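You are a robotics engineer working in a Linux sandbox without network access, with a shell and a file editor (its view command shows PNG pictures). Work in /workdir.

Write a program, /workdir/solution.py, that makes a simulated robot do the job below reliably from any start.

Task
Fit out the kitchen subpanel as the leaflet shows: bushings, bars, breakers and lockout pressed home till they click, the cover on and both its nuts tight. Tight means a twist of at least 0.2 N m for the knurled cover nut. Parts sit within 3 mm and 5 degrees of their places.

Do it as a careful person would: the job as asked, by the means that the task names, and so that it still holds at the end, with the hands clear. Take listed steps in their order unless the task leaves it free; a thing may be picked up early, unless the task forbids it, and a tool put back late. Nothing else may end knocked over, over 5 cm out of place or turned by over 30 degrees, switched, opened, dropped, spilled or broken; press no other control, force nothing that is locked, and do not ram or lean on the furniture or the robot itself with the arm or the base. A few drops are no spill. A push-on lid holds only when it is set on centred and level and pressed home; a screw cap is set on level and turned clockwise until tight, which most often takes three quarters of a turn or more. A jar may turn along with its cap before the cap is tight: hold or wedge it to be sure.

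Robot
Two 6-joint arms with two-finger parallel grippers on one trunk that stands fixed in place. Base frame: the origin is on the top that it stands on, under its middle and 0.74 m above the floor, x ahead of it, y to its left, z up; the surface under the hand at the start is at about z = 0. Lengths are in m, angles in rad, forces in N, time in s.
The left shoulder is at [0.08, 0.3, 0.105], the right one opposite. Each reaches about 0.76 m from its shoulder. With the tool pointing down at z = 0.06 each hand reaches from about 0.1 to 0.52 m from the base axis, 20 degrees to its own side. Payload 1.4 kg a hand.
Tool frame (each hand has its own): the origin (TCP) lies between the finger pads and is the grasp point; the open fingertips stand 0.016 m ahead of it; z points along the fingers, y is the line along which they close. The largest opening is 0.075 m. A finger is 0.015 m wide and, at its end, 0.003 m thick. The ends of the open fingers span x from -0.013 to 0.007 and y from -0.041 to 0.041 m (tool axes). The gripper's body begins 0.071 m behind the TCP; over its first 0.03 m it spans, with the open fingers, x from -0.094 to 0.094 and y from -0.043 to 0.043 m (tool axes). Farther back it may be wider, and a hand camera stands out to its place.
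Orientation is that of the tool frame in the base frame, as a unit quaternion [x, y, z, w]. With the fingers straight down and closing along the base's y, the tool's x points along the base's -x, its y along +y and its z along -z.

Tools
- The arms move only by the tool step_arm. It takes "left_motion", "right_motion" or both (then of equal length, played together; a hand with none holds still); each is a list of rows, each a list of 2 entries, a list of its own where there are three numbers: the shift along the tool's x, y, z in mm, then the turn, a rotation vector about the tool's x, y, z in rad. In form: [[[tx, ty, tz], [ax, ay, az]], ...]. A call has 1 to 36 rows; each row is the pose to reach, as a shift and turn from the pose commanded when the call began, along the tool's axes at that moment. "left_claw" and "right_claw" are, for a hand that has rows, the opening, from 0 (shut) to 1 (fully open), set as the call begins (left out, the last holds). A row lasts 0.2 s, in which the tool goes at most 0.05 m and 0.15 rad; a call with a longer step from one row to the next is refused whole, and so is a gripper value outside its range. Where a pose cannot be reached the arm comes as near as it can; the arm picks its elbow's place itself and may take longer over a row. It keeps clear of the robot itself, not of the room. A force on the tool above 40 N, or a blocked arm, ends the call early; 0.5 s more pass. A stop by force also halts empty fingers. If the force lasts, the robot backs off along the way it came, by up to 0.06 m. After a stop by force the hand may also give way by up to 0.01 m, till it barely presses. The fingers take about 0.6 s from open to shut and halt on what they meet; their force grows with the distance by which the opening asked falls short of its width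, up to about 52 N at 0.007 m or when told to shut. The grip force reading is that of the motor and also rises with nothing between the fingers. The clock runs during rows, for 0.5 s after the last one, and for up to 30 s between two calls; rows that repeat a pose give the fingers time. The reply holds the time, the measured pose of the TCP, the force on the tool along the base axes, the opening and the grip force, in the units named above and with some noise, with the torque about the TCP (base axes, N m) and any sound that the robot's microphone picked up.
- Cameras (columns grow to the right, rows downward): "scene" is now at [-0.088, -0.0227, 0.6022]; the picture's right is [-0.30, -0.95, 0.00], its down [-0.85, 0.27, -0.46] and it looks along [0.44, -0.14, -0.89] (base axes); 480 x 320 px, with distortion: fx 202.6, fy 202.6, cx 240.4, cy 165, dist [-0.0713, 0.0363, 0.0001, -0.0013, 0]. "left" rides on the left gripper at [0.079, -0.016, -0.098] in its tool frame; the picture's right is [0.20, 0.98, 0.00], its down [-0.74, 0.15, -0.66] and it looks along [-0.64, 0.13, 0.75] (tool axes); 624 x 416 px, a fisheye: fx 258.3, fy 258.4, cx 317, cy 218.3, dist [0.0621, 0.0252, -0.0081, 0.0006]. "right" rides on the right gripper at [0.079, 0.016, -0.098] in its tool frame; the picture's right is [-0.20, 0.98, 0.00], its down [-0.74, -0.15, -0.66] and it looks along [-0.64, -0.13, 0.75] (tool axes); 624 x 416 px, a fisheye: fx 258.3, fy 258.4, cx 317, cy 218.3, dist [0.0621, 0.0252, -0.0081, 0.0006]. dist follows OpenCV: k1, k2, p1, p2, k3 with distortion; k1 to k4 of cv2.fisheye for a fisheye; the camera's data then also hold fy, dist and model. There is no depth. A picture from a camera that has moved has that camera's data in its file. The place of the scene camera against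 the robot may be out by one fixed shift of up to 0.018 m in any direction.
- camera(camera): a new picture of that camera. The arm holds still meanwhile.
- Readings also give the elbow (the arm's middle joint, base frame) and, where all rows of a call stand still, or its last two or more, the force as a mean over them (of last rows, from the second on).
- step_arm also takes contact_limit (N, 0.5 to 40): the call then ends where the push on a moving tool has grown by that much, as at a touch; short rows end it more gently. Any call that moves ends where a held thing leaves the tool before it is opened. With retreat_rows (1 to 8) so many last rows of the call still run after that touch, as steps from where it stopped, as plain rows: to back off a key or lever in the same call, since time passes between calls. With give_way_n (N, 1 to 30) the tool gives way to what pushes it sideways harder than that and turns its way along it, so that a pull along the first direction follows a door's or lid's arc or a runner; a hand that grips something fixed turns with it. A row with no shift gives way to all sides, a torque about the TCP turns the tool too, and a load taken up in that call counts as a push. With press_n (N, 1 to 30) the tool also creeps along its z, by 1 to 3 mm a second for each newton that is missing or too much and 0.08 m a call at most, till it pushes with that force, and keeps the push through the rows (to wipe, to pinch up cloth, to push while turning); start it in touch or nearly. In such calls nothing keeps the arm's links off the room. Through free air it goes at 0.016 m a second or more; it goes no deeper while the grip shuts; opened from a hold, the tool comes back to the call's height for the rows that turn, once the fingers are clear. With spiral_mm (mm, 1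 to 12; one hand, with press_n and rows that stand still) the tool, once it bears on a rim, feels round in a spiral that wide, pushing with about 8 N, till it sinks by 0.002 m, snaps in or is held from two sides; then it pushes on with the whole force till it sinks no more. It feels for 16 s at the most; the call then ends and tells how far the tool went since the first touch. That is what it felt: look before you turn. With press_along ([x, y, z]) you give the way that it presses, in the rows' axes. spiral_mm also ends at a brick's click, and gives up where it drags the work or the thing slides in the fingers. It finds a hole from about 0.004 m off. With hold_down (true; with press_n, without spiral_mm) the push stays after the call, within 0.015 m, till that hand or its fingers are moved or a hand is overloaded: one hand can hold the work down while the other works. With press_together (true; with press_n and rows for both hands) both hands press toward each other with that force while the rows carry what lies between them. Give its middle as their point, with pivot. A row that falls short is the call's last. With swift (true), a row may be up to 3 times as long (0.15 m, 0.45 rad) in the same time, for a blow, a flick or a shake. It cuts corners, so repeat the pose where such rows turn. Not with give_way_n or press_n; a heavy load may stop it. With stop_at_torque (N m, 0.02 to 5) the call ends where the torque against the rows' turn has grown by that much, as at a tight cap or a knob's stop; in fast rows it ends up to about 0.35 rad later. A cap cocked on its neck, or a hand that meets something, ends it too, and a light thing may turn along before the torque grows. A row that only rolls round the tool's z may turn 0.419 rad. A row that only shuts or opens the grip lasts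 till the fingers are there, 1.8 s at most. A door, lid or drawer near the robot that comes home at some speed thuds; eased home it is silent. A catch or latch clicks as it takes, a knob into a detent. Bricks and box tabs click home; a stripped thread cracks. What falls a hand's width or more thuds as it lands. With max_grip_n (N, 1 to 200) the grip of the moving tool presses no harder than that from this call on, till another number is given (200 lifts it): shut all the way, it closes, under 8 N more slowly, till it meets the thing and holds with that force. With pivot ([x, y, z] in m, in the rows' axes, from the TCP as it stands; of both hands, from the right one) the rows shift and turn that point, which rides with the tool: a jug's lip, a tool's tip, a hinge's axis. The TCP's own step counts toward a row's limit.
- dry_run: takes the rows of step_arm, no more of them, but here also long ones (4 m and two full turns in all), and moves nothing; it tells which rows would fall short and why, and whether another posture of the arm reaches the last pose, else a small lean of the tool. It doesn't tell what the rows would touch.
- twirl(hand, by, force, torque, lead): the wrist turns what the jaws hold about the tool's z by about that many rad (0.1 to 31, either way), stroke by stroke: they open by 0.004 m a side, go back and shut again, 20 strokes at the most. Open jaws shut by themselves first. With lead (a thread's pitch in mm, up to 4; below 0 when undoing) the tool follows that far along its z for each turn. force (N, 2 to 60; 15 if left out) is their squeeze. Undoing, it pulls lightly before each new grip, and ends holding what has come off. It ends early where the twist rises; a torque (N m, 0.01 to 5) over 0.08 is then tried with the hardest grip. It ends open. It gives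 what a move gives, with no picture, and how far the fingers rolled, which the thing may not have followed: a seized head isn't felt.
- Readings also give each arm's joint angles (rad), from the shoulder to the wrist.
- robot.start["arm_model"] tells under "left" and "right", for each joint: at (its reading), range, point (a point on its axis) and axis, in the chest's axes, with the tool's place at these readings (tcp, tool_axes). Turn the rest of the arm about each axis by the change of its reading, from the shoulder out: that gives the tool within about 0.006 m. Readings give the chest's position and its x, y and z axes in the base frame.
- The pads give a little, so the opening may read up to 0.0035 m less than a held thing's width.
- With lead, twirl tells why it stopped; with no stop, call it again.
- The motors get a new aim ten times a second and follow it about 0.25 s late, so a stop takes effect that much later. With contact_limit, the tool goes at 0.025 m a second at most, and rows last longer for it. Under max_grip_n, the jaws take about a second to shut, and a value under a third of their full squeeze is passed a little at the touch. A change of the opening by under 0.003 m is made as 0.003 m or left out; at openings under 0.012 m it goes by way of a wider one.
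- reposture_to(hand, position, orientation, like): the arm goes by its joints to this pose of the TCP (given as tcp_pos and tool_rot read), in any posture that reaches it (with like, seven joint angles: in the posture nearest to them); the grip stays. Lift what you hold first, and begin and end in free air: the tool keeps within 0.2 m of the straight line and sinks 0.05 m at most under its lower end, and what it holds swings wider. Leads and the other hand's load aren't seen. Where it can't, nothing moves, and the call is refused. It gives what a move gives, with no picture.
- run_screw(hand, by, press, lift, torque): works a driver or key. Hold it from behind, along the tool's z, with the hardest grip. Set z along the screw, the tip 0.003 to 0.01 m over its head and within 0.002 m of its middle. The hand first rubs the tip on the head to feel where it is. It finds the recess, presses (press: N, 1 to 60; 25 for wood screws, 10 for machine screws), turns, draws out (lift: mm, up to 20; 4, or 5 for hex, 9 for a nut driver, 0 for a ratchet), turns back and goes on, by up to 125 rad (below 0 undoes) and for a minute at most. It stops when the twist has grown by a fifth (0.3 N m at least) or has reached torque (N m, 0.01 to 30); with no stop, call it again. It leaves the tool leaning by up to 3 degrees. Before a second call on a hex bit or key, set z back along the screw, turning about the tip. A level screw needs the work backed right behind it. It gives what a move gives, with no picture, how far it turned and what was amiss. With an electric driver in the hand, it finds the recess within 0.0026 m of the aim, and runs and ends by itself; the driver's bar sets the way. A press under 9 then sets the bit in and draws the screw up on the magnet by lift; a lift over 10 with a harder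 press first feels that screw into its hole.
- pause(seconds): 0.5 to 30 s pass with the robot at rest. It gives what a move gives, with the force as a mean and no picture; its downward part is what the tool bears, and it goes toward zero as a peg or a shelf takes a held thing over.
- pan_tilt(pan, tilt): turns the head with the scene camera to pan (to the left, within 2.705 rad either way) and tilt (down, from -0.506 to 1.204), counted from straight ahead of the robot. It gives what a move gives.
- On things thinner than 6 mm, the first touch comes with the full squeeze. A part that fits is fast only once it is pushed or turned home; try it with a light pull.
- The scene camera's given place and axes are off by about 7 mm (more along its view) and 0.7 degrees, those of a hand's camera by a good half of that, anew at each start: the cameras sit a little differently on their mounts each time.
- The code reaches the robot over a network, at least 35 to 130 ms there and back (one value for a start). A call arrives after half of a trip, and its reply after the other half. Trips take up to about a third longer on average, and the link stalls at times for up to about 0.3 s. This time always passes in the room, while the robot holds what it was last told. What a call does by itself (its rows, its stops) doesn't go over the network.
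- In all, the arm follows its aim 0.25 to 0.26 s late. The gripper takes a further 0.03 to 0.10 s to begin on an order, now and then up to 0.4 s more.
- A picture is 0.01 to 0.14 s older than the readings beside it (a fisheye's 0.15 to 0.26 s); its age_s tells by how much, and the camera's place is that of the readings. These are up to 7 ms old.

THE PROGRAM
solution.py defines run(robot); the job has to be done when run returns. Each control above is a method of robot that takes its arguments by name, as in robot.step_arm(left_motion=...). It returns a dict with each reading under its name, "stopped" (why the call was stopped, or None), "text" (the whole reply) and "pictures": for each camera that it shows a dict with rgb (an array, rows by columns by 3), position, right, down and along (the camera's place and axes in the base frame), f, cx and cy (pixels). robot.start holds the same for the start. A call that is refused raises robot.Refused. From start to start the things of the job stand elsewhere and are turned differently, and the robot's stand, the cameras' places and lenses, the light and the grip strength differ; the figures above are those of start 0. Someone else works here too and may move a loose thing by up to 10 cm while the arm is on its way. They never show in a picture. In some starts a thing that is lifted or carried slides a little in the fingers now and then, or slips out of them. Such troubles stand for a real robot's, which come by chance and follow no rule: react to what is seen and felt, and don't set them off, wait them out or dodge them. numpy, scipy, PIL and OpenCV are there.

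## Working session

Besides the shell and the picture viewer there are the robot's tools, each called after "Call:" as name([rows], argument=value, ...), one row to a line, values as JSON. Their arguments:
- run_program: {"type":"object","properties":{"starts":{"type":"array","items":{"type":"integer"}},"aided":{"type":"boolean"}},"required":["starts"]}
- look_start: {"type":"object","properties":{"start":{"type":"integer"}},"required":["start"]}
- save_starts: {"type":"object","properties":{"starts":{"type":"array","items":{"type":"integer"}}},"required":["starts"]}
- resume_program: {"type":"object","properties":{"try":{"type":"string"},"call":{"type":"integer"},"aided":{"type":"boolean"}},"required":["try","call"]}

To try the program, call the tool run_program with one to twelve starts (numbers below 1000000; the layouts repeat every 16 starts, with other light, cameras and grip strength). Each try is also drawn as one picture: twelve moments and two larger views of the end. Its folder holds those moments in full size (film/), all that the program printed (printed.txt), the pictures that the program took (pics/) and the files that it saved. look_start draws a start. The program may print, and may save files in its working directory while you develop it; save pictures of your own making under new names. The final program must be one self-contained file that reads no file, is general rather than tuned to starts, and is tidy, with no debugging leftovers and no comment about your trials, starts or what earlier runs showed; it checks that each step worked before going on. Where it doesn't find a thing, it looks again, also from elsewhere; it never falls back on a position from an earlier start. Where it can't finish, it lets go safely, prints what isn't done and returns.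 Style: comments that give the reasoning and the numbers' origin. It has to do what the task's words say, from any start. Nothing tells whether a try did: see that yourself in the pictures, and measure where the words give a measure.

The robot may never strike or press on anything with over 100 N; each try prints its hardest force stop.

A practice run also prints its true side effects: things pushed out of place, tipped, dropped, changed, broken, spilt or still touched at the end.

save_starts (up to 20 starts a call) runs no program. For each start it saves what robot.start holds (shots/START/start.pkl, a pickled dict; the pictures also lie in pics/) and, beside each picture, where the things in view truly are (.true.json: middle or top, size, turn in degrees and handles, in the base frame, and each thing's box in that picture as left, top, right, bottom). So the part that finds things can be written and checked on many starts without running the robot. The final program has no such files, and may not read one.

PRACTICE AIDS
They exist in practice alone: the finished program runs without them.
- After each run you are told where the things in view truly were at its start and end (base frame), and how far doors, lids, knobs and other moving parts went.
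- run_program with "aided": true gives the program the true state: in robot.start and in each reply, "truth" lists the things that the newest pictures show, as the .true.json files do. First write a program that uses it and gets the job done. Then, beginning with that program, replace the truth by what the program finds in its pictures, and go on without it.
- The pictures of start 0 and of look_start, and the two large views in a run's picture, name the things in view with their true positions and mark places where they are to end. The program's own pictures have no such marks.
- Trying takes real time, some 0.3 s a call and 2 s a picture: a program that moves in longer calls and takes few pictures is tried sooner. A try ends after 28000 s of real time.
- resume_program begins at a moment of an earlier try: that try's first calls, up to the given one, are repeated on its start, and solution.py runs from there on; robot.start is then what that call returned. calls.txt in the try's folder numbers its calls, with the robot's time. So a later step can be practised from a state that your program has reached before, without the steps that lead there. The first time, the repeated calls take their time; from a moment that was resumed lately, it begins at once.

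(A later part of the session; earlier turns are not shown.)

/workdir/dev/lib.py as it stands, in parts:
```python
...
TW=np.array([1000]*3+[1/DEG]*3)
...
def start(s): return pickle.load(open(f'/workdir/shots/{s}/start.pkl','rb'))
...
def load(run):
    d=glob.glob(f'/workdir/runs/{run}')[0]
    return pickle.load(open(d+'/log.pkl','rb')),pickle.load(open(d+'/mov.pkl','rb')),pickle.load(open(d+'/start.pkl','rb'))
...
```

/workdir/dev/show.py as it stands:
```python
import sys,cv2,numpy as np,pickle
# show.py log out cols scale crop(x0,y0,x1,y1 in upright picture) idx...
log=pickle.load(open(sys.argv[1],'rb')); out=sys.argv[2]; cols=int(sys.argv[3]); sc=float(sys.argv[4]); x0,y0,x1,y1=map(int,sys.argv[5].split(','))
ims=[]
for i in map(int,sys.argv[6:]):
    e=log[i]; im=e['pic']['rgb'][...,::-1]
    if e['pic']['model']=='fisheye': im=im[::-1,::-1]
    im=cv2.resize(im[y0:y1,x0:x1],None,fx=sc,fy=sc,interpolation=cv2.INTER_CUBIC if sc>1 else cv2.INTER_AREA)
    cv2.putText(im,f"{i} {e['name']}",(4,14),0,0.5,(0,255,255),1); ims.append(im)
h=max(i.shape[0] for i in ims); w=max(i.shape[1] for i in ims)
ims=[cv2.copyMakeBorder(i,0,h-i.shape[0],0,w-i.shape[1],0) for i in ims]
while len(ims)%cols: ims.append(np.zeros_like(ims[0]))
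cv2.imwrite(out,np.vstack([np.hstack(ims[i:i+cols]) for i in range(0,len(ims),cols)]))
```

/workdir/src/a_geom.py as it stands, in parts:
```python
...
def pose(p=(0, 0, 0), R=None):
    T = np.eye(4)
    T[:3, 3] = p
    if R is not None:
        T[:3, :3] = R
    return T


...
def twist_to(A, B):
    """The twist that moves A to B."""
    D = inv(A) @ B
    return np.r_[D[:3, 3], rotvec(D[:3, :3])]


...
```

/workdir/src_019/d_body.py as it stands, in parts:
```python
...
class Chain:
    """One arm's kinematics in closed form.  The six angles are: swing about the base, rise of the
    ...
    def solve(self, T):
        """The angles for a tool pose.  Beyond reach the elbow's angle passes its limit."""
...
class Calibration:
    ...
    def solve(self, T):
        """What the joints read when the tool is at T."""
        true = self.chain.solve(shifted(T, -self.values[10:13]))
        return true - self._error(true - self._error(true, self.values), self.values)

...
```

```bash
cd /workdir; cat dev/mv.py; python dev/mv.py 025_start120 524 528 | cut -c1-260; grep -n -A12 "1519s p258" runs/025_start120/dev.txt | cut -c1-200 | head -40; cat dev/devlog.py
```

```text
from lib import *
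log,mov,st=load(sys.argv[1])
for i in range(int(sys.argv[2]),int(sys.argv[3])):
    m=mov[i]; s=m['side']; r=m['rep']
    print(i+1,m['tag'],s,f"{r['time']:.0f}",(m['T'][:3,3]*1000).round(1),'q',m['q'].round(2),'lag',((m['aim'][:3,3]-r[s+'_tcp_pos'])*1000).round(1),'F',r[s+'_force'],'w',round(r[s+'_width']*1000,1),{k.replace(s+'_',''):(round(v,2) if isinstance(v,float) else v) for k,v in m['args'].items() if k!='press_along'},(r['stopped'] or '')[30:70])
525 press right 1514 [ 353.8 -181.1  116.9] q [ 0.34  1.25 -1.23  0.04 -0.02 -0.28] lag [-0.5 -0.4  1. ] F [-0.8, -0.9, -2.0] w 17.4 {'motion': 5} 
526 pick right 1519 [ 448.2 -559.5  106.8] q [-0.55  0.69 -0.38 -0.13  0.04  0.75] lag [-6.7  2.9  1. ] F [-7.1, 4.9, -3.6] w 45.2 {'motion': 16, 'claw': 0.6} 
527 pick right 1523 [ 452.6 -561.8   88.6] q [-0.55  0.64 -0.36 -0.12  0.04  0.75] lag [-10.7   5.5   1.4] F [-8.2, 4.5, -4.6] w 18.2 {'motion': 3, 'claw': 0.25} 
528 pick right 1524 [ 449.3 -560.7   87.4] q [-0.55  0.64 -0.37 -0.13  0.04  0.76] lag [-13.4   7.2   4. ] F [-2.3, 1.9, -1.7] w 18.2 {'motion': 2} 
491:[1519s p258 m526]   pick right white 37 [-0.   0.7  3.  -0.  -0.   0. ] z 0.4 cost 0.41 lean 0.1 0.0 play 3.5 -9
492-[1524s p258 m528] TROUBLE the way is out of reach
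493-[1524s p258 m528]   ckpt 786 trouble
494-[1524s p259 m528] TROUBLE the way is out of reach
495-[1524s p259 m528]   ckpt 787 trouble
496-[1524s p260 m528] TROUBLE the way is out of reach
497-[1524s p260 m528]   ckpt 788 trouble
498-[1524s p261 m528] TROUBLE the way is out of reach
499-[1524s p261 m528]   ckpt 789 trouble
500-[1524s p262 m528] TROUBLE the way is out of reach
501-[1524s p262 m528]   ckpt 790 trouble
502-[1524s p263 m528] TROUBLE the way is out of reach
503-[1524s p263 m528]   ckpt 791 trouble
import pickle as _pk, time as _time, os as _os
np.set_printoptions(suppress=True,linewidth=190,precision=3)
TW=np.array([1000]*3+[1/DEG]*3)
_LOG=[];_MOV=[];_N=[0];_TAG=['']; _JOB=[None]
def dev_tag(t): _TAG[0]=t
def dev_picture(arm,pic,view):
    j=_JOB[0]
    _LOG.append(dict(name=_TAG[0],pic=pic,side=arm.side,q=arm.q.copy(),w=arm.opening,cal=arm.calibration.values.copy(),place=view.place.copy(),T=arm.T,time=arm.reply.get('time'),held=arm.held and (arm.held.kind,arm.held.T.copy()),
        things=[(t.kind,t.T.copy()) for t in j.dev_things()] if j else []))
def dev_move(arm,args):
    r=arm.reply
    extra=[l for l in r['text'].split('\n') if l and not any(l.startswith(x) for x in ('left_','right_','time','chest','head','left joints allow','right joints allow'))]
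    _MOV.append(dict(tag=_TAG[0],side=arm.side,aim=arm.aim.copy(),q=arm.q.copy(),T=arm.T,bias=arm.bias.copy(),args={k:(len(v) if 'motion' in k else v) for k,v in args.items()},rep={k:v for k,v in r.items() if k not in('pictures','text')},extra=extra))
    extra=[l for l in extra if 'stops so far' not in l]
    if extra or r['stopped'] and 'contact_limit' not in args: dev_print('  note',arm.side,r['stopped'],extra)
def dev_print(*a):
    with open('dev.txt','a') as f: print(f"[{_MOV[-1]['rep']['time'] if _MOV else 0:.0f}s p{len(_LOG)} m{len(_MOV)}]",*a,file=f)
def dev_save(start=None):
    _pk.dump(_LOG,open('log.pkl','wb')); _pk.dump(_MOV,open('mov.pkl','wb'))
    if start is not None: _pk.dump(start,open('start.pkl','wb'))
def dev_candidate(*a): pass
class Counting:
    """robot proxy that counts calls like calls.txt does"""
    def __init__(self,robot,start=None,n=0): self._r=robot; self.start=start or robot.start; self.Refused=robot.Refused; self.n=n; self.truth=None
    def __getattr__(self,name):
        f=getattr(self._r,name)
        def call(**k):
            self.n+=1; r=f(**k)
            if r.get('truth') is not None: self.truth=r['truth']
            return r
        return call
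def dev_state(job):
    def arm(a): return dict(values=a.calibration.values,sightings=a.calibration.sightings,fingers=a.calibration.fingers,aim=a.aim,bias=a.bias,reply={k:v for k,v in a.reply.items() if k!='pictures'},
        held=a.held and (a.held.kind,a.held.T),grasp=a.grasp and (tuple(a.grasp.grip),)+tuple(a.grasp[1:]),as_gripped=a.as_gripped,guessed=a.aim_guessed)
    w=job.world
    return dict(arms={a.side:arm(a) for a in job.arms},box=w.box.T,leaflet=w.leaflet.T,fitted=[k for k,s in enumerate(STEPS) if any(s is d for d in w.fitted)],loose=[(p.kind,p.T,p.facing,p.unsure) for p in w.loose],last_seen=job.last_seen,upset=w.upset,out=job.out.side)
def dev_checkpoint(name=''):
    job=_JOB[0]; dev_print('  ckpt',job.robot.n,name); _pk.dump(dev_state(job),open(f'ckpt_{job.robot.n}.pkl','wb'))
def dev_restore(robot,run,call):
    d=f'/workdir/runs/{run}/'; s=_pk.load(open(d+f'ckpt_{call}.pkl','rb'))
    job=Job(Counting(robot,_pk.load(open(d+'start.pkl','rb')),call)); _JOB[0]=job; job.dev_things=lambda: job.world.things()
    for a in job.arms:
        e=s['arms'][a.side]; c=a.calibration; c.values,c.sightings,c.fingers=e['values'],e['sightings'],e['fingers']
        a.take({**e['reply'],'text':''}); a.aim,a.bias,a.as_gripped,a.aim_guessed=e['aim'],e['bias'],e['as_gripped'],e['guessed']
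        a.held=e['held'] and Thing(*e['held']); a.grasp=e['grasp'] and Grasp(Grip(*e['grasp'][0]),*e['grasp'][1:])
    w=job.world; w.box=Thing('box',s['box']); w.leaflet=Thing('leaflet',s['leaflet'])
    for k in s['fitted']: w.add_to_box(STEPS[k])
    for k,T,f,*u in s['loose']:
        t=Thing(k,T); t.facing=f; t.unsure=any(u); w.loose.append(t)
    job.last_seen=s.get('last_seen',job.last_seen)
    w.upset=s.get('upset',False)
    job.out=job.right if s['out']=='right' else job.left
    return job
def dev_truth(word):
    t=_JOB[0].robot.truth
    t=t.get('things',t) if isinstance(t,dict) else t or []
    return [{k:v for k,v in e.items() if k not in('box','name','size')} for e in t if word in e.get('name','')]
def dev_trouble(t):
    import traceback
    dev_print('TROUBLE',t if isinstance(t,Trouble) else ' | '.join(l.strip() for l in traceback.format_exc().split('\n')[-8:] if '^^' not in l))
```

```bash
cd /workdir; cat dev/lib.py | head -60; cat > dev/t60.py <<'E'
from lib import *
log,mov,st=load(sys.argv[1])
ch={s:Chain(st['arm_model'][s],np.array(st['chest position'])) for s in ('left','right')}
for i in range(int(sys.argv[2]),int(sys.argv[3])):
    m=mov[i]; s=m['side']; r=m['rep']; rd=pose(r[s+'_tcp_pos'],Rotation.from_quat(r[s+'_tool_rot']).as_matrix())
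    print(i+1,m['tag'],'q',m['q'].round(3),'aimq',ch[s].solve(m['aim']).round(3),'bias',m['bias'].round(3),(twist_to(rd,m['aim'])*TW).round(1),m['extra'])
E
python dev/t60.py 025_start120 510 528 | cut -c1-260
```

```text
import os,sys,pickle,json,glob,time
os.environ['OMP_NUM_THREADS']='1'; os.environ['OPENBLAS_NUM_THREADS']='1'
for _f in sorted(glob.glob('/workdir/src/*.py')): exec(compile(open(_f).read(),_f,'exec'))
np.set_printoptions(suppress=True,linewidth=190,precision=3)
TW=np.array([1000]*3+[1/DEG]*3)
NAME={'subpanel cover':'cover','cable bushing':'bushing','white neutral bar':'neutral','green ground bar':'ground','wide main breaker':'main','yellow topped breaker':'yellow','blue topped breaker':'blue','white topped breaker':'white','knurled cover nut':'nut'}
def start(s): return pickle.load(open(f'/workdir/shots/{s}/start.pkl','rb'))
def truth(s):
    th={}
    for c in ('scene','left','right'):
        for t in json.load(open(f'/workdir/shots/{s%16}/pics/000_{c}.true.json'))['things']:
            if t['name'] in NAME: th[(NAME[t['name']],tuple(t['centre']))]=t['yaw']+90
    return [Thing(k[0],flat(k[1][0],k[1][1],v*DEG)) for k,v in th.items()]
def draw(view,things,sc=2,gamma=0.75,pts=()):
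    im=cv2.resize(view.rgb[...,::-1],None,fx=sc,fy=sc,interpolation=cv2.INTER_CUBIC); im=np.clip((np.maximum(im,0)/255.)**gamma*270,0,255).astype(np.uint8)
    for t in things:
        P=view.outline(t,[o for o in things if o is not t])[0]
        for u in view.pixel(apply(t.T,P)): cv2.circle(im,tuple(((u+0.5)*sc-0.5).round().astype(int)),1 if sc>3 else 0,(255,0,255),-1)
    for u in pts: cv2.circle(im,tuple(((u+0.5)*sc-0.5).round().astype(int)),1 if sc>3 else 0,(0,255,255),-1)
    return np.ascontiguousarray(im[::-1,::-1] if view.lens.fisheye else im)
def tile(ims,cols,out='/workdir/tmp/a.png',names=None):
    ims=[np.ascontiguousarray(i) for i in ims]
    for i,n in zip(ims,names or []): cv2.putText(i,str(n),(4,14),0,0.5,(0,255,255),1)
    h=max(i.shape[0] for i in ims); w=max(i.shape[1] for i in ims)
    ims=[cv2.copyMakeBorder(i,0,h-i.shape[0],0,w-i.shape[1],0) for i in ims]
    while len(ims)%cols: ims.append(np.zeros_like(ims[0]))
    cv2.imwrite(out,np.vstack([np.hstack(ims[i:i+cols]) for i in range(0,len(ims),cols)]))
class FakeRobot:
    def __init__(self,st): self.start=st
def dev_picture(*a): pass
def dev_print(*a): print(*a)
def dev_tag(*a): pass
def dev_checkpoint(*a): pass
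def dev_move(*a): pass
def load(run):
    d=glob.glob(f'/workdir/runs/{run}')[0]
    return pickle.load(open(d+'/log.pkl','rb')),pickle.load(open(d+'/mov.pkl','rb')),pickle.load(open(d+'/start.pkl','rb'))
def view_from(arms,e,cal=None):
    a=arms[e['side']]; a.q=e['q']; a.opening=e['w']; a.calibration.values=e['cal'] if cal is None else cal
    return a.view_of(e['pic'])
def labelled():
    for e in pickle.load(open('/workdir/tmp/set.pkl','rb')):
        v=View(e['pic'],e['place']); v.free=e['free']
        loose=[]
        for k,T,sh in e['loose']:
            t=Thing(k,T); t.sh=sh; loose.append(t)
        yield e,v,[Thing(k,T) for k,T in e['fixed']],loose
def dev_candidate(*a): pass
def world_of(run,i):
    """the World at picture i: fitted steps are read from dev.txt"""
    import re
    log,mov,st=load(run); arms={k:Arm(FakeRobot(st),k) for k in ('left','right')}; return log,arms,fitted_at(run)
def fitted_at(run):
    import re
    out=[]; k=None
    for l in open(glob.glob(f'/workdir/runs/{run}')[0]+'/dev.txt'):
        if '=====' in l: k=int(l.split('=====')[1].split()[0])
        if 'DONE' in l: out.append((int(re.search(r' p(\d+)',l).group(1)),k))
    return out
def box_at(log,arms,fitted,i):
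511 pick q [-0.527  1.344 -1.235 -0.057 -0.031  0.598] aimq [-0.527  1.346 -1.233 -0.065 -0.031  0.6  ] bias [0. 0. 0. 0. 0. 0.] [ 1.5  0.7 -1.5 -0.1  0.2 -0.1] []
512 align q [ 0.332  1.226 -1.054 -0.12  -0.016 -0.274] aimq [ 0.339  1.228 -1.056 -0.122 -0.019 -0.28 ] bias [0. 0. 0. 0. 0. 0.] [ 1.6  1.7 -0.4  0.2  0.1 -0. ] []
513 align q [ 0.338  1.225 -1.055 -0.122 -0.018 -0.276] aimq [ 0.343  1.229 -1.06  -0.121 -0.018 -0.28 ] bias [ 0.005  0.001 -0.003 -0.    -0.001 -0.003] [ 1.4  1.3  0.   0.   0.1 -0. ] []
514 align q [ 0.339  1.233 -1.253  0.066 -0.017 -0.278] aimq [ 0.343  1.242 -1.26   0.067 -0.018 -0.28 ] bias [ 0.005  0.001 -0.003 -0.    -0.001 -0.003] [ 2.2  0.8 -1.   0.  -0.1 -0.1] []
515 align q [ 0.341  1.234 -1.253  0.065 -0.017 -0.28 ] aimq [ 0.346  1.246 -1.262  0.069 -0.019 -0.282] bias [ 0.006  0.006 -0.006  0.001 -0.001 -0.003] [ 1.5  1.  -1.7 -0.  -0.4 -0.2] []
516 align q [ 0.339  1.244 -1.262  0.073 -0.018 -0.279] aimq [ 0.345  1.25  -1.264  0.071 -0.019 -0.28 ] bias [ 0.005  0.011 -0.008  0.003 -0.002 -0.002] [ 1.4  1.3 -1.4  0.  -0.1 -0.2] []
517 press q [ 0.338  1.246 -1.325  0.135 -0.02  -0.278] aimq [ 0.345  1.25  -1.264  0.071 -0.019 -0.28 ] bias [ 0.005  0.011 -0.008  0.003 -0.002 -0.002] [ -0.1   2.3 -16.6  -0.1  -0.   -0.2] []
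518 press q [ 0.338  1.247 -1.325  0.135 -0.02  -0.278] aimq [ 0.345  1.247 -1.331  0.141 -0.019 -0.281] bias [ 0.005  0.011 -0.008  0.003 -0.002 -0.002] [ 0.8  2.4  1.3 -0.1 -0.  -0.2] []
519 press q [ 0.342  1.244 -1.321  0.131 -0.022 -0.279] aimq [ 0.345  1.246 -1.343  0.154 -0.019 -0.281] bias [ 0.005  0.011 -0.008  0.003 -0.002 -0.002] [ 0.8  1.6  5.  -0.2 -0.1 -0.1] ["stopped in row 2 (right hand): the force on the tool changed by as much 
520 press q [ 0.341  1.249 -1.334  0.141 -0.02  -0.281] aimq [ 0.342  1.244 -1.321  0.131 -0.022 -0.279] bias [0. 0. 0. 0. 0. 0.] [-0.9 -0.1 -1.6  0.1  0.1 -0.1] []
521 press q [ 0.341  1.252 -1.342  0.155 -0.021 -0.28 ] aimq [ 0.342  1.242 -1.341  0.153 -0.022 -0.279] bias [0. 0. 0. 0. 0. 0.] [ 0.6 -0.2  2.6  0.2  0.6 -0.1] ['heard: snap']
522 press q [ 0.339  1.244 -1.327  0.142 -0.021 -0.281] aimq [ 0.342  1.241 -1.353  0.166 -0.022 -0.279] bias [0. 0. 0. 0. 0. 0.] [ 1.6  0.2  7.2  0.1  0.2 -0.2] []
523 press q [ 0.341  1.247 -1.329  0.142 -0.022 -0.281] aimq [ 0.342  1.242 -1.346  0.158 -0.022 -0.279] bias [0. 0. 0. 0. 0. 0.] [ 1.1 -0.2  5.7  0.1  0.3 -0.1] ["stopped in row 2 (right hand): the force on the tool changed by as much as was asked; the comman
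524 press q [ 0.342  1.245 -1.326  0.139 -0.018 -0.281] aimq [ 0.341  1.247 -1.329  0.142 -0.022 -0.281] bias [0. 0. 0. 0. 0. 0.] [-0.4 -0.5  0.   0.1 -0.2 -0. ] []
525 press q [ 0.342  1.246 -1.233  0.044 -0.018 -0.282] aimq [ 0.342  1.249 -1.232  0.041 -0.018 -0.281] bias [0. 0. 0. 0. 0. 0.] [ 0.5 -0.4 -1.  -0.  -0.   0. ] []
526 pick q [-0.553  0.693 -0.378 -0.126  0.039  0.75 ] aimq [-0.556  0.71  -0.404 -0.138  0.041  0.754] bias [0. 0. 0. 0. 0. 0.] [ 5.8  4.  -2.4 -0.9  0.8 -0. ] []
527 pick q [-0.552  0.644 -0.362 -0.116  0.039  0.75 ] aimq [-0.555  0.654 -0.375 -0.157  0.042  0.754] bias [0. 0. 0. 0. 0. 0.] [ 9.1  7.4 -3.4 -1.8  1.7  0. ] []
528 pick q [-0.554  0.644 -0.368 -0.126  0.04   0.755] aimq [-0.557  0.663 -0.385 -0.177  0.044  0.757] bias [-0.002  0.008 -0.01  -0.02   0.002  0.003] [10.9  9.4 -6.3 -2.1  1.9  0.2] []
```

```bash
cd /workdir; cat > dev/t61.py <<'E'
from lib import *
log,mov,st=load(sys.argv[1])
for i in range(int(sys.argv[2]),int(sys.argv[3])):
    m=mov[i]; s=m['side']; r=m['rep']
    print(i+1,m['q'].round(3),r[s+'_joint angles'],r[s+'_force'],r[s+'_torque'])
print(log[257]['cal'].round(3)); print(st['arm_model']['right']['range'],st['arm_model']['right']['at'])
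E
python dev/t61.py 025_start120 523 528 | cut -c1-260
cat > dev/t62.py <<'E'
from lib import *
# wrist lag against wrist angle, over many runs
for run in sorted(glob.glob('/workdir/runs/0[12]*'))[-22:]:
    try: mov=pickle.load(open(run+'/mov.pkl','rb')); st=pickle.load(open(run+'/start.pkl','rb')); 
    except Exception: continue
    ch={s:Chain(st['arm_model'][s],np.array(st['chest position'])) for s in ('left','right')}
    out=[]
    for s in ('right','left'):
        R=np.array([np.r_[m['q'],ch[s].solve(m['aim'])] for m in mov if m['side']==s and m['tag'] in('pick','survey','align','cal','set down') and not m['rep']['stopped'] and 'press_n' not in m['args']])
        if len(R)==0: continue
        k=np.argsort(R[:,9])[:3]
        out.append(f"{s} minq3 {R[:,3].min():.3f} lowest aims "+' '.join(f"{R[i,9]:.3f}/{R[i,3]:.3f}(e{R[i,2]:.2f})" for i in k))
    print(run[-12:],' | '.join(out))
E
python dev/t62.py
```

```text
524 [ 0.342  1.245 -1.326  0.139 -0.018 -0.281] [0.342, 0.326, 0.0, 1.566, 1.192, 1.588, 0.281] [-3.8, -2.7, 0.3] [-0.02, -0.06, -0.02]
525 [ 0.342  1.246 -1.233  0.044 -0.018 -0.282] [0.342, 0.325, 0.0, 1.473, 1.288, 1.588, 0.281] [-0.8, -0.9, -2.0] [-0.04, -0.04, -0.04]
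526 [-0.553  0.693 -0.378 -0.126  0.039  0.75 ] [-0.553, 0.88, 0.0, 0.614, 1.457, 1.532, -0.75] [-7.1, 4.9, -3.6] [-0.12, -0.17, -0.02]
527 [-0.552  0.644 -0.362 -0.116  0.039  0.75 ] [-0.552, 0.932, 0.0, 0.59, 1.452, 1.531, -0.75] [-8.2, 4.5, -4.6] [-0.23, -0.29, 0.02]
528 [-0.554  0.644 -0.368 -0.126  0.04   0.755] [-0.553, 0.927, 0.0, 0.606, 1.457, 1.531, -0.756] [-2.3, 1.9, -1.7] [-0.22, -0.43, 0.02]
[ 0.005  0.01  -0.012 -0.039  0.025 -0.03  -0.006 -0.013 -0.015 -0.007  0.002 -0.002 -0.    -0.001 -0.002  0.006 -0.002 -0.002 -0.   ]
[[-2.58309, 3.01942], [-1.53589, 2.05949], [0.0, 0.0], [0.03491, 3.05433], [-1.53589, 1.53589], [0.03491, 3.10669], [-2.05949, 2.05949]] [-1.01421, 0.02531, 0.0, 1.77832, 1.34041, 1.57813, -1.01247]
s/013_start4 right minq3 -0.191 lowest aims -0.178/-0.168(e-0.96) -0.171/-0.178(e-0.77) -0.170/-0.190(e-0.94) | left minq3 -0.136 lowest aims -0.129/-0.136(e-1.53) -0.129/-0.130(e-1.54) -0.129/-0.128(e-1.54)
s/013_start5 right minq3 -0.182 lowest aims -0.176/-0.178(e-1.03) -0.175/-0.174(e-1.03) -0.175/-0.175(e-1.03) | left minq3 -0.177 lowest aims -0.174/-0.177(e-0.52) -0.161/-0.167(e-1.18) -0.146/-0.117(e-0.40)
/014_start21 right minq3 -0.154 lowest aims -0.155/-0.154(e-1.50) -0.155/-0.145(e-1.51) -0.139/-0.144(e-1.56) | left minq3 -0.124 lowest aims -0.130/-0.124(e-1.54) -0.130/-0.123(e-1.55) -0.123/-0.118(e-1.86)
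/015_start21 right minq3 -0.182 lowest aims -0.170/-0.182(e-0.70) -0.170/-0.162(e-0.72) -0.170/-0.169(e-0.72) | left minq3 -0.130 lowest aims -0.130/-0.126(e-1.55) -0.130/-0.130(e-1.54) -0.125/-0.120(e-1.86)
/016_start21 
/017_start30 right minq3 -0.179 lowest aims -0.175/-0.166(e-1.10) -0.175/-0.167(e-1.10) -0.175/-0.166(e-0.99) | left minq3 -0.167 lowest aims -0.173/-0.167(e-1.18) -0.150/-0.157(e-0.43) -0.148/-0.144(e-0.50)
/017_start31 right minq3 -0.187 lowest aims -0.177/-0.174(e-1.02) -0.174/-0.168(e-0.95) -0.174/-0.170(e-0.64) | left minq3 -0.134 lowest aims -0.161/-0.102(e-0.44) -0.140/-0.105(e-0.45) -0.137/-0.128(e-1.78)
/018_start31 right minq3 -0.171 lowest aims -0.167/-0.171(e-0.48) -0.164/-0.157(e-0.53) -0.164/-0.154(e-0.53) | left minq3 -0.138 lowest aims -0.130/-0.085(e-0.44) -0.129/-0.138(e-1.53) -0.129/-0.128(e-1.56)
/019_start33 right minq3 -0.191 lowest aims -0.183/-0.174(e-1.97) -0.179/-0.164(e-0.89) -0.178/-0.165(e-0.89) | left minq3 -0.142 lowest aims -0.130/-0.130(e-1.55) -0.130/-0.129(e-1.54) -0.130/-0.131(e-1.54)
/019_start34 right minq3 -0.176 lowest aims -0.176/-0.166(e-0.89) -0.175/-0.175(e-0.98) -0.174/-0.166(e-0.90) | left minq3 -0.134 lowest aims -0.142/-0.132(e-1.75) -0.129/-0.123(e-1.54) -0.129/-0.123(e-1.55)
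/019_start36 right minq3 -0.180 lowest aims -0.173/-0.160(e-0.63) -0.171/-0.166(e-0.85) -0.167/-0.180(e-0.60) | left minq3 -0.137 lowest aims -0.130/-0.125(e-1.54) -0.130/-0.125(e-1.54) -0.130/-0.135(e-1.53)
/019_start47 right minq3 -0.173 lowest aims -0.173/-0.173(e-1.10) -0.172/-0.167(e-0.45) -0.172/-0.166(e-1.10) | left minq3 -0.132 lowest aims -0.146/-0.106(e-0.41) -0.129/-0.131(e-1.53) -0.129/-0.128(e-1.54)
/020_start36 right minq3 0.074 lowest aims 0.087/0.074(e-1.40) 0.155/0.143(e-1.46) 0.164/0.155(e-1.47)
/021_start36 right minq3 -0.125 lowest aims -0.133/-0.125(e-1.13) -0.098/-0.099(e-1.16) -0.094/-0.095(e-1.16)
/022_start33 right minq3 -0.170 lowest aims -0.175/-0.160(e-1.27) -0.175/-0.170(e-1.24) -0.174/-0.164(e-1.25) | left minq3 0.358 lowest aims 0.354/0.358(e-1.99) 0.393/0.392(e-2.02) 0.609/0.601(e-0.87)
/023_start33 right minq3 -0.174 lowest aims -0.183/-0.169(e-1.13) -0.177/-0.159(e-1.10) -0.177/-0.167(e-1.37) | left minq3 -0.125 lowest aims -0.130/-0.125(e-1.53) -0.078/-0.077(e-1.41) -0.027/-0.029(e-1.03)
024_start101 right minq3 -0.186 lowest aims -0.187/-0.177(e-0.87) -0.183/-0.178(e-0.87) -0.178/-0.173(e-0.88) | left minq3 -0.165 lowest aims -0.163/-0.163(e-0.71) -0.163/-0.162(e-0.72) -0.161/-0.165(e-0.64)
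024_start106 right minq3 -0.192 lowest aims -0.183/-0.167(e-1.64) -0.175/-0.187(e-0.43) -0.175/-0.173(e-0.82) | left minq3 -0.180 lowest aims -0.162/-0.180(e-0.39) -0.158/-0.109(e-0.83) -0.153/-0.151(e-0.57)
025_start114 right minq3 -0.184 lowest aims -0.179/-0.177(e-0.96) -0.177/-0.166(e-0.93) -0.177/-0.168(e-1.18) | left minq3 -0.151 lowest aims -0.167/-0.151(e-1.16) -0.143/-0.145(e-1.77) -0.130/-0.126(e-1.54)
025_start115 right minq3 -0.186 lowest aims -0.183/-0.171(e-1.09) -0.183/-0.167(e-1.09) -0.178/-0.176(e-0.91) | left minq3 -0.159 lowest aims -0.160/-0.071(e-0.79) -0.149/-0.059(e-0.63) -0.149/-0.110(e-2.01)
025_start120 right minq3 -0.170 lowest aims -0.177/-0.126(e-0.37) -0.172/-0.170(e-0.73) -0.172/-0.168(e-0.73) | left minq3 -0.135 lowest aims -0.137/-0.135(e-0.69) -0.137/-0.135(e-0.70) -0.130/-0.125(e-0.71)
025_start124 right minq3 -0.166 lowest aims -0.167/-0.166(e-0.62) -0.157/-0.157(e-0.61) -0.146/-0.142(e-1.82) | left minq3 -0.127 lowest aims -0.129/-0.121(e-1.54) -0.129/-0.127(e-1.54) -0.129/-0.124(e-1.54)
```

```bash
cd /workdir; cat > dev/t63.py <<'E'
from lib import *
# all real slip-outs, with where they happened and how far the part had been carried
for run in sorted(glob.glob('/workdir/runs/0*')):
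    try: mov=pickle.load(open(run+'/mov.pkl','rb'))
    except Exception: continue
    if not mov or 'tag' not in mov[0] or 'T' not in mov[0]: continue
    out=[]; grips=0
    for i,m in enumerate(mov):
        s=m['side']; r=m['rep']
        if m['args'].get('max_grip_n')==200: grips+=1; g=i
        if (r['stopped'] and 'left the tool' in r['stopped']):
            out.append(f"#{grips} {m['tag']} {r['stopped'][8:18]}/{m['args'].get(s+'_motion')} w{mov[g]['rep'][s+'_width']*1000:.0f} dt{r['time']-mov[g]['rep']['time']:.0f} from {(mov[g]['T'][:3,3]*1000).round()} at {(m['T'][:3,3]*1000).round()}")
    if grips>2: print(run[14:],'grips',grips,' ;; '.join(out))
E
python dev/t63.py | cut -c1-330
```

```text
Traceback (most recent call last):
  File "/workdir/dev/t63.py", line 12, in <module>
    out.append(f"#{grips} {m['tag']} {r['stopped'][8:18]}/{m['args'].get(s+'_motion')} w{mov[g]['rep'][s+'_width']*1000:.0f} dt{r['time']-mov[g]['rep']['time']:.0f} from {(mov[g]['T'][:3,3]*1000).round()} at {(m['T'][:3,3]*1000).round()}")
                                                                                             ^
NameError: name 'g' is not defined
```

```bash
cd /workdir; sed -i "s/out=\[\]; grips=0/out=[]; grips=0; g=0/; s/if m\['args'\].get('max_grip_n')==200: grips+=1; g=i/if m['args'].get(s+'_claw')==0 and m['tag']=='pick' and m['rep'][s+'_width']>0.004: grips+=1; g=i/" dev/t63.py; python dev/t63.py | cut -c1-330
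```

```text
008_start3 grips 6 
008_start7 grips 6 
009_start10 grips 5 
009_start7 grips 3 
009_start9 grips 4 
010_start10 grips 13 
010_start7 grips 17 #11 align in row 6 (/25 w11 dt2 from [ 425. -532.   75.] at [ 422. -532.  153.]
010_start9 grips 19 #8 align in row 7 (/26 w53 dt3 from [ 440. -414.   55.] at [ 437. -414.  148.]
013_start14 grips 19 
013_start4 grips 16 
013_start5 grips 20 
017_start30 grips 22 
017_start31 grips 18 #17 pick in row 6 (/6 w25 dt2 from [200.  41.  25.] at [201.  41.  92.]
019_start33 grips 14 #8 pick in row 6 (/7 w52 dt2 from [ 434. -401.   56.] at [ 433. -401.  118.] ;; #14 pick in row 6 (/6 w11 dt2 from [ 327. -632.   78.] at [ 324. -627.  145.]
019_start34 grips 17 #17 align in row 9 (/31 w23 dt5 from [202.  39.  24.] at [169. -50. 152.]
019_start36 grips 14 #14 pick in row 6 (/6 w11 dt2 from [ 301. -489.   74.] at [ 302. -492.  149.]
019_start47 grips 20 
022_start33 grips 4 
023_start33 grips 5 
024_start101 grips 20 
024_start106 grips 38 
025_start114 grips 38 #18 pick in row 5 (/6 w11 dt2 from [ 346. -631.   77.] at [ 344. -626.  141.]
025_start115 grips 34 
025_start120 grips 14 
025_start124 grips 6 #6 set down in row 7 (/7 w27 dt65 from [177. -91.  32.] at [180. -83.  43.]
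```

```bash
cd /workdir; python dev/sum.py 025_start114 160 335 | cut -c1-150 | grep -v "box 0\|ckpt"; python dev/show.py runs/025_start114/log.pkl tmp/a.png 4 1.6 170,140,460,400 31 33 34 35 36 37 38 39 40 47 49 51
```

```text
## 025_start114
[164s p23 m60] DROPPED bushing ('carry', np.float64(0.28)) [ 0.245 -0.453 0.121]
[164s p23 m60] TROUBLE the bushing has slipped out
[167s p25 m62] new bushing [ 0.211 -0.487 -0.001] 0 up [-0. -0. 1.] -0.9
[184s p26 m63] pick right bushing 77 [ 0.7 -0.2 0.2 0. 0. 0. ] z -0.6 cost 0.42 lean 0.0 0.0 play 8.0 0
[187s p27 m64] see blue -0.08 0.64 115 0.23 [ 1.2 0.5 -0.2 0.1 0.3 -0.8]
[187s p27 m64] pick right bushing 22 [ 0.5 0.1 -0. 0. 0. 0. ] z -0.7 cost 0.42 lean 0.0 0.0 play 8.0 0
[196s p27 m70] bench 1.6 [ 0.2 -0.1 1.6]
[200s p27 m75] at grasp [-0.7 1. -0.5] [-1.3 1. -0.9]
[202s p27 m76] gripped 29.0 29 [ 0.2 0.5 -0.5] [-1.5 1.7 0.2]
[202s p28 m76] hold 0.99 49 [-1. -0.2 0.4 0. -0.1 0. ]
[210s p29 m78] held 511 0.72 [ 0.1 -0.1 0.3] 0.73 [-0.1 0.2 -0.3] 29.0
[210s p29 m78] align bushing 16 [-0.5 -1. 1.3 -0.2 -0. -0. ]
[218s p29 m84] lowered (0, 0) [-0.5 0.5 1.7 0.4 0.3 -0.1] [-0.2 -1.5 1.7]
[220s p29 m85] note right None ['heard: snap']
[220s p29 m85] press 14 [-1.9 1.2 30.4] [ 0.6 -4.2 16.4] 29.0
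[226s p30 m89] check 0.79 76 [-0.1 0. 0.7 0.6 0.9 -0. ]
[226s p30 m89] DONE bushing in place 1
[226s p30 m89] ===== 2 bushing cpu 56
[237s p31 m90] see yellow -0.31 0.89 42 0.35 [ 1.5 -3.2 -0.1 -0.1 -0.4 -3.9]
[237s p31 m90] pick right bushing 79 [ 0. -2.4 -0.1 0. 0. 0. ] z -3.0 cost 0.42 lean 0.0 0.0 play 8.0 0
[239s p32 m91] pick right bushing 22 [ 0.2 -0.3 0.6 0. 0. 0. ] z -2.4 cost 0.42 lean 0.0 0.0 play 8.0 0
[247s p32 m96] bench 2.2 [ 1.2 -0.8 1.6]
[248s p32 m97] at grasp [-0.4 0.2 -0.1] [ 1. -0.7 -1. ]
[250s p32 m98] gripped 28.1 29 [-0.1 0. 0.6] [-1.1 0.9 0.1]
[250s p33 m98] hold 0.92 47 [ 0.6 0.1 0.1 0. -0.1 -0. ]
[255s p33 m101] DROPPED bushing ('lift',) [ 0.187 -0.398 0.108]
[255s p33 m101] TROUBLE the bushing has slipped out
[258s p35 m103] new bushing [ 0.171 -0.355 -0.009] 0 up [-0. -0. 1.] -9.0
[271s p36 m104] pick right bushing 86 [ 1.1 -1.7 -3.7 0. 0. 0. ] z -12.8 cost 0.43 lean 0.0 0.0 play 8.0 0
[273s p37 m105] pick right bushing 22 [-0. 0.2 0.3 0. 0. 0. ] z -12.5 cost 0.43 lean 0.0 0.0 play 8.0 0
[276s p37 m107] at grasp [-0.5 0.2 0.7] [ 0.6 -0.3 1.3]
[278s p37 m108] gripped 27.8 29 [-0.6 0.2 0.3] [-1.6 0.1 0.1]
[278s p38 m108] hold 0.6 46 [-0.2 -0.3 -0. 0. -0.2 -0. ]
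[285s p39 m110] held 529 0.54 [ 0.5 -0.4 1.5] 0.54 [ 0.5 -0.4 1.6] 27.8
[285s p39 m110] align bushing 16 [ 0.6 0.3 1.5 0.1 -0.1 0.1]
[291s p39 m114] lowered (0, 0) [-0.1 0.4 -2. -0.2 0.1 0.1] [ 1.8 -0.2 2.1]
[293s p39 m115] press 14 [-1.6 1.4 28.3] [ 3.5 -1.5 15.4] 27.8
[295s p39 m116] press 21 [-1.7 1.3 28.2] [ 3.7 -1.4 19.9] 27.8
[297s p39 m117] press 30 [-4.4 0.8 24.6] [ 6.5 -1.5 31.6] 27.8
[298s p39 m118] nudge [-4.6 0.8 24.3] [ 6.5 -1.5 36.2]
[299s p39 m119] note right stopped in row 2: the force on the tool passed its limit at 43 N ['stopped in row 2: the force on the tool passed its limit
[306s p40 m123] check 0.88 58 [-1.7 -0.2 -1.6 -0.7 -0.4 0. ]
[316s p40 m131] on top [-0.6 -0.6 9.2] [-3. 0.5 0.7]
[318s p40 m132] press 14 [ 0.2 0.2 46.9] [ 2.7 0.2 17.3] 18.6
[320s p40 m133] press 21 [ 0.1 -0.1 46.6] [ 2.4 1.1 22.2] 18.6
[322s p40 m134] press 30 [-2.5 -0.2 43.1] [ 4.9 1. 29.9] 18.6
[324s p40 m135] nudge [-2.6 -0.4 42.7] [ 2.5 -0.1 35.9]
[325s p40 m136] note right stopped in row 3: the force on the tool passed its limit at 41 N ['stopped in row 3: the force on the tool passed its limit
[331s p41 m140] check 0.8 51 [-2.8 0.3 -0.4 0.5 -0.8 -0. ]
[331s p41 m140] TROUBLE the bushing isn't home
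```

View /workdir/tmp/a.png

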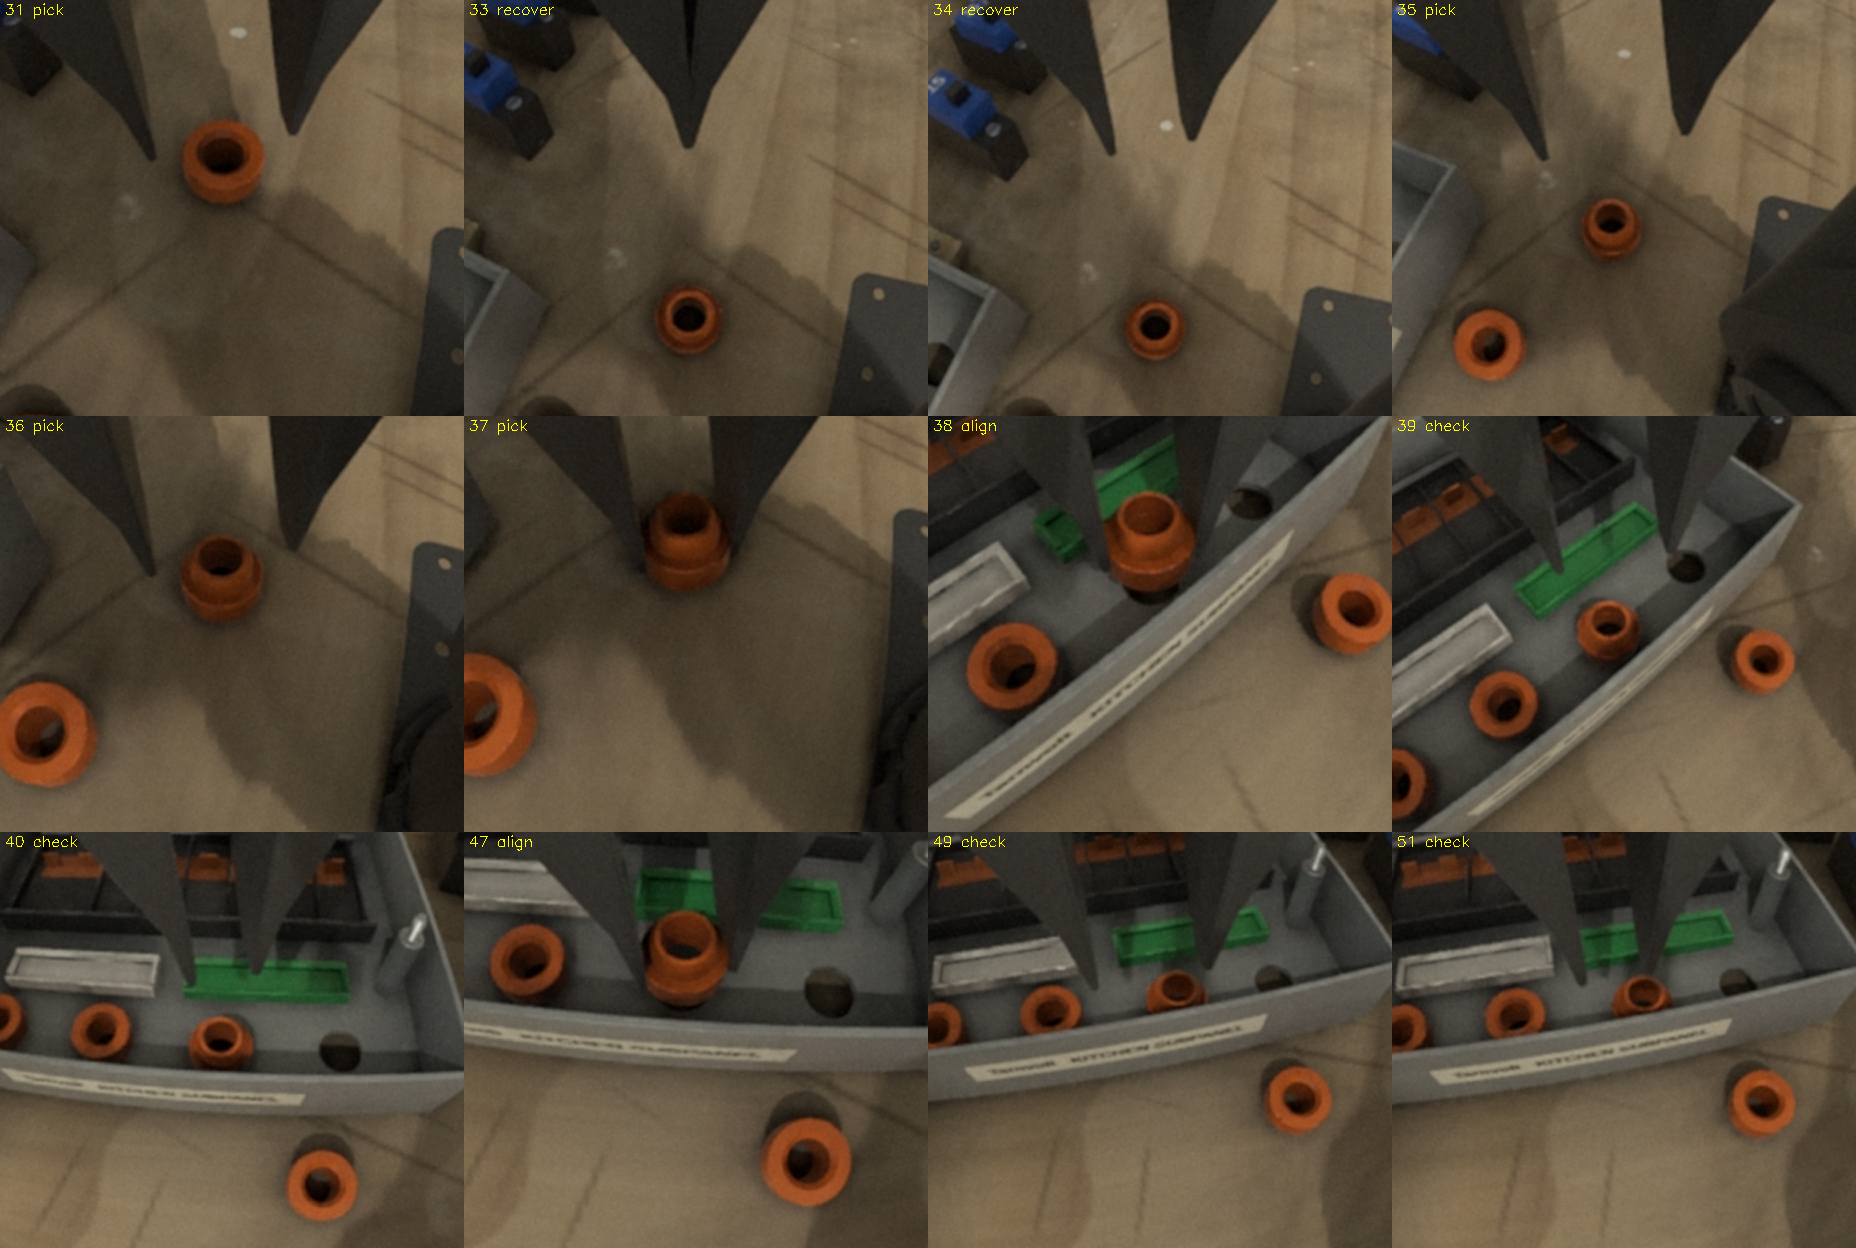

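```bash
cd /workdir; python dev/sum.py 025_start114 2350 2680 | cut -c1-170 | grep -v "box 0\|ckpt\|survey\|at grasp"; python dev/show.py runs/025_start114/log.pkl tmp/a.png 6 1.1 170,140,460,400 269 270 271 272 274 275 277 290 291 292 294 295 297 299 300 302 303 304 314 315 316 320 321 323
```

```text
## 025_start114
[2353s p268 m999] DROPPED lockout ('lift',) [ 0.224 -0.642 0.102]
[2353s p268 m999] TROUBLE the lockout has slipped out
[2356s p270 m1001] new lockout [ 0.237 -0.621 0.011] 52 up [1. 0. 0.] 3.0
[2364s p271 m1002] pick right lockout 82 [ 2.4 1. -1.7 0.2 -0. 0. ] z 5.4 cost 2.0 lean 1.07 0.0 play 6.0 0
[2366s p272 m1003] pick right lockout 25 [ 0.5 -2.1 -1.2 0.2 0. -0. ] z 5.9 cost 2.0 lean 1.07 0.0 play 6.0 0
[2376s p272 m1011] bench -1.2 [-0.9 7.1 1.3]
[2382s p272 m1016] gripped 46.4 46.8 [0.2 0.4 0.7] [ 1. -3.8 0.3]
[2382s p273 m1016] hold 0.77 49 [-1. -0. -0.4 -0.1 -0.1 0.2]
[2384s p273 m1017] set down at [ 0.319 -0.422 0.002] up [0.27 0. 0.96] 0.37 [-0.79 1.29 -1.79 0.21 0.8 1.93]
[2392s p274 m1018] held 449 0.48 [-0.5 -0.5 -1.7] 0.58 [-2.5 2.7 -7.9] 46.4
[2400s p274 m1022] down [-0.5 -3.1 1.1 0.1 0.4 0. ] [ 0.7 -2. -0.7]
[2408s p276 m1025] pick right lockout 81 [ 1.5 -0.9 19. 180. 0. 0. ] z -0.1 cost 0.18 lean 0.0 0.0 play 8.0 0
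[2408s p276 m1025] TROUBLE the lockout can't be gripped where it is
[2421s p279 m1028] pick right lockout 90 [ 1.2 0.6 18.6 -1.1 180. -0. ] z 0.2 cost 3.95 lean 2.64 0.0 play 6.0 0
[2424s p280 m1029] pick right lockout 82 [ 2. -0.9 21.1 -0.3 -180. 0. ] z 1.3 cost 1.15 lean 0.0 0.0 play 8.0 0
[2427s p281 m1030] pick right lockout 87 [ 2. 1. 22.7 0.6 180. -0. ] z -1.4 cost 3.95 lean 2.64 0.0 play 6.0 0
[2431s p282 m1031] pick right lockout 83 [ 1.5 -1. 20.4 -0.7 -180. 0. ] z -1.0 cost 1.15 lean 0.0 0.0 play 8.0 0
[2434s p283 m1032] pick right lockout 89 [ 1.2 0.9 18.8 0.5 180. -0. ] z 0.2 cost 3.95 lean 2.64 0.0 play 6.0 0
[2437s p284 m1033] pick right lockout 82 [ 1.9 -0.6 20.6 -0.6 -180. 0. ] z 0.8 cost 1.15 lean 0.0 0.0 play 8.0 0
[2440s p285 m1034] pick right lockout 88 [ 1.3 0.6 20.9 0.6 180. -0. ] z -0.2 cost 3.95 lean 2.64 0.0 play 6.0 0
[2443s p286 m1035] pick right lockout 82 [ 1.3 -0.9 21.4 -0.6 -180. 0. ] z 1.2 cost 1.15 lean 0.0 0.0 play 8.0 0
[2443s p286 m1035] TROUBLE the lockout can't be made out
[2447s p288 m1037] new lockout [ 0.317 -0.415 0.02 ] 104 up [ 0.15 -0.06 -0.99] -2.6
[2452s p289 m1038] pick right lockout 81 [ 1.1 0.6 18.8 -2.1 171.6 -5.1] z 1.1 cost 3.88 lean 2.39 0.0 play 6.0 0
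[2457s p290 m1039] pick right lockout 81 [ 0.2 -0.3 17.9 1.7 -180. 0. ] z -1.0 cost 0.81 lean 0.0 0.0 play 8.0 0
[2459s p291 m1040] pick right lockout 89 [0.8 0.5 0.5 0. 0. 0.3] z -1.5 cost 3.72 lean 2.74 3.14 play 6.0 0
[2461s p292 m1041] pick right lockout 32 [-0.2 -0.2 -2.9 -0. -0. 0.9] z 1.4 cost 3.72 lean 2.74 3.14 play 6.0 0
[2472s p292 m1049] bench 0.2 [ 1.9 -0.7 1.3]
[2475s p292 m1052] gripped 15.4 16.0 [-1.2 0.3 0.2] [ 3.9 -2. 1.1]
[2475s p293 m1052] hold 0.6 36 [ 0.8 0. -0.1 0.1 -0.1 -0. ]
[2477s p293 m1053] set down at [ 0.231 -0.485 0.027] up [-0. 0.98 -0.18] 2.17 [-1.27 1.41 -1.95 0.17 0.99 1.96]
[2490s p294 m1054] held 607 0.77 [-0.3 0.8 1. ] 0.78 [0.2 0.8 3.3] 15.4
[2497s p294 m1058] down [-0. 1. 0.4 -0.6 -0.5 0.3] [-1.2 0.8 1.8]
[2509s p296 m1061] UNSEEN lockout
[2511s p297 m1062] UNSEEN lockout
[2514s p298 m1063] aside [-0.084 -0.271 0.021] [-0.085 -0.27 0.024]
[2520s p299 m1064] pick right lockout 75 [ 1.3 0.8 2.1 -0. -0. -0. ] z 0.9 cost 1.85 lean 0.97 0.0 play 6.0 0
[2522s p300 m1065] pick right lockout 46 [0.6 0.1 0.3 0. 0.1 0. ] z 1.0 cost 1.85 lean 0.97 0.0 play 6.0 0
[2531s p300 m1071] bench 1.0 [-0.8 0.5 0.4]
[2535s p300 m1075] gripped 15.4 16.0 [ 0.2 0.7 -0. ] [ 0. -0.5 0.2]
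[2535s p301 m1075] hold 0.95 12 [ 1.4 -0. 1.5 0. -0.1 -0. ]
[2537s p301 m1076] set down at [0.258 0. 0.004] up [0. 0.18 0.98] 0.44 [ 1.25 1.35 -1.87 0.82 -0.72 -1.14]
[2550s p302 m1078] held 131 0.78 [-0.8 1.6 0.4] 0.81 [-1.1 2. 0.6] 15.4
[2556s p302 m1081] down [ 0.1 2.4 2.7 0. 0.6 -0.1] [-2.2 0.4 1.9]
[2563s p304 m1084] pick right lockout 79 [-1.3 -1.6 -3.1 -0. 0. -0.1] z -0.0 cost 0.26 lean 0.0 0.0 play 8.0 0
[2565s p305 m1085] pick right lockout 26 [ 0.3 0.1 20.8 -180. 0.4 -0. ] z 0.8 cost 0.26 lean 0.0 0.0 play 8.0 0
[2565s p305 m1085] TROUBLE the lockout can't be gripped where it is
[2575s p308 m1088] pick right lockout 81 [-0.8 -0.1 -0.6 0. 0. 0.1] z 0.2 cost 0.37 lean 0.0 0.0 play 8.0 0
[2580s p309 m1089] pick right lockout 26 [ -0.5 0.1 21.3 0.2 180. -0. ] z 1.5 cost 0.37 lean 0.0 0.0 play 8.0 0
[2580s p309 m1089] TROUBLE the lockout can't be gripped where it is
[2587s p311 m1091] see ground 0.06 0.56 132 0.42 [ 10.7 20.6 -5. -175.4 -4. -3.6]
[2594s p312 m1092] pick right lockout 82 [ -1.7 -0.6 17.2 1.4 -180. -0. ] z -3.1 cost 0.46 lean 0.1 0.0 play 8.0 0
[2594s p312 m1092] TROUBLE the lockout can't be gripped where it is
[2607s p315 m1095] pick right lockout 85 [ 0.4 1.8 16.9 -3.3 180. -0. ] z -1.0 cost 3.86 lean 2.34 3.14 play 6.0 0
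[2610s p316 m1096] pick right lockout 83 [ 1.7 0.3 -0.5 -0. -0. -0.6] z -1.5 cost 1.52 lean 0.6 0.0 play 8.0 0
[2612s p317 m1097] pick right lockout 26 [ 0.2 1.5 0.5 0. 0. -0.7] z -1.0 cost 1.52 lean 0.6 0.0 play 8.0 0
[2621s p317 m1103] bench 2.3 [-1.6 -3.7 1.4]
[2625s p317 m1106] gripped 15.1 16 [0.6 0.5 0.9] [-0.2 -2.6 0.4]
[2625s p318 m1106] hold 0.83 35 [-1.9 -0.5 0.8 -0.2 0.6 0. ]
[2627s p318 m1107] set down at [ 0.24 -0.02 0. ] up [0. 0. 1.] 0.44 [ 1.2 1.42 -1.87 0.67 -0.54 -1.14]
[2631s p319 m1108] held 448 0.79 [-0.1 0. 0.2] 0.79 [ 0. -0.1 0.3] 15.1
[2639s p319 m1112] down [-1.3 -0.7 1.2 0. 0.4 -0.2] [-0.4 -1.4 0.5]
[2645s p321 m1115] pick right lockout 81 [ 1.2 -0.9 -1.1 0. 0. 0.8] z 0.1 cost 0.26 lean 0.0 0.0 play 8.0 0
[2647s p322 m1116] pick right lockout 26 [-0.6 1.3 -1.4 -0. 0. 0.2] z -1.3 cost 0.26 lean 0.0 0.0 play 8.0 0
[2656s p322 m1122] bench 3.0 [-1.9 -3.3 1. ]
[2660s p322 m1125] gripped 15.4 16 [0.5 0.3 0. ] [-0.8 -0.1 0.9]
[2660s p323 m1125] hold 0.73 33 [-0.9 -0.3 0.7 -0.1 0.2 -0. ]
[2668s p324 m1127] held 535 0.72 [ 1. -1.4 0.9] 0.74 [ 1. -1.4 0.9] 15.4
[2668s p324 m1127] align lockout 17 [-1.5 1.3 1.1 -0.1 -0.2 0.2]
[2675s p324 m1133] lowered (0, 0) [-1.4 -1.3 10.8 0.2 -0.4 0.2] [-0.8 -0.5 1.7]
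```

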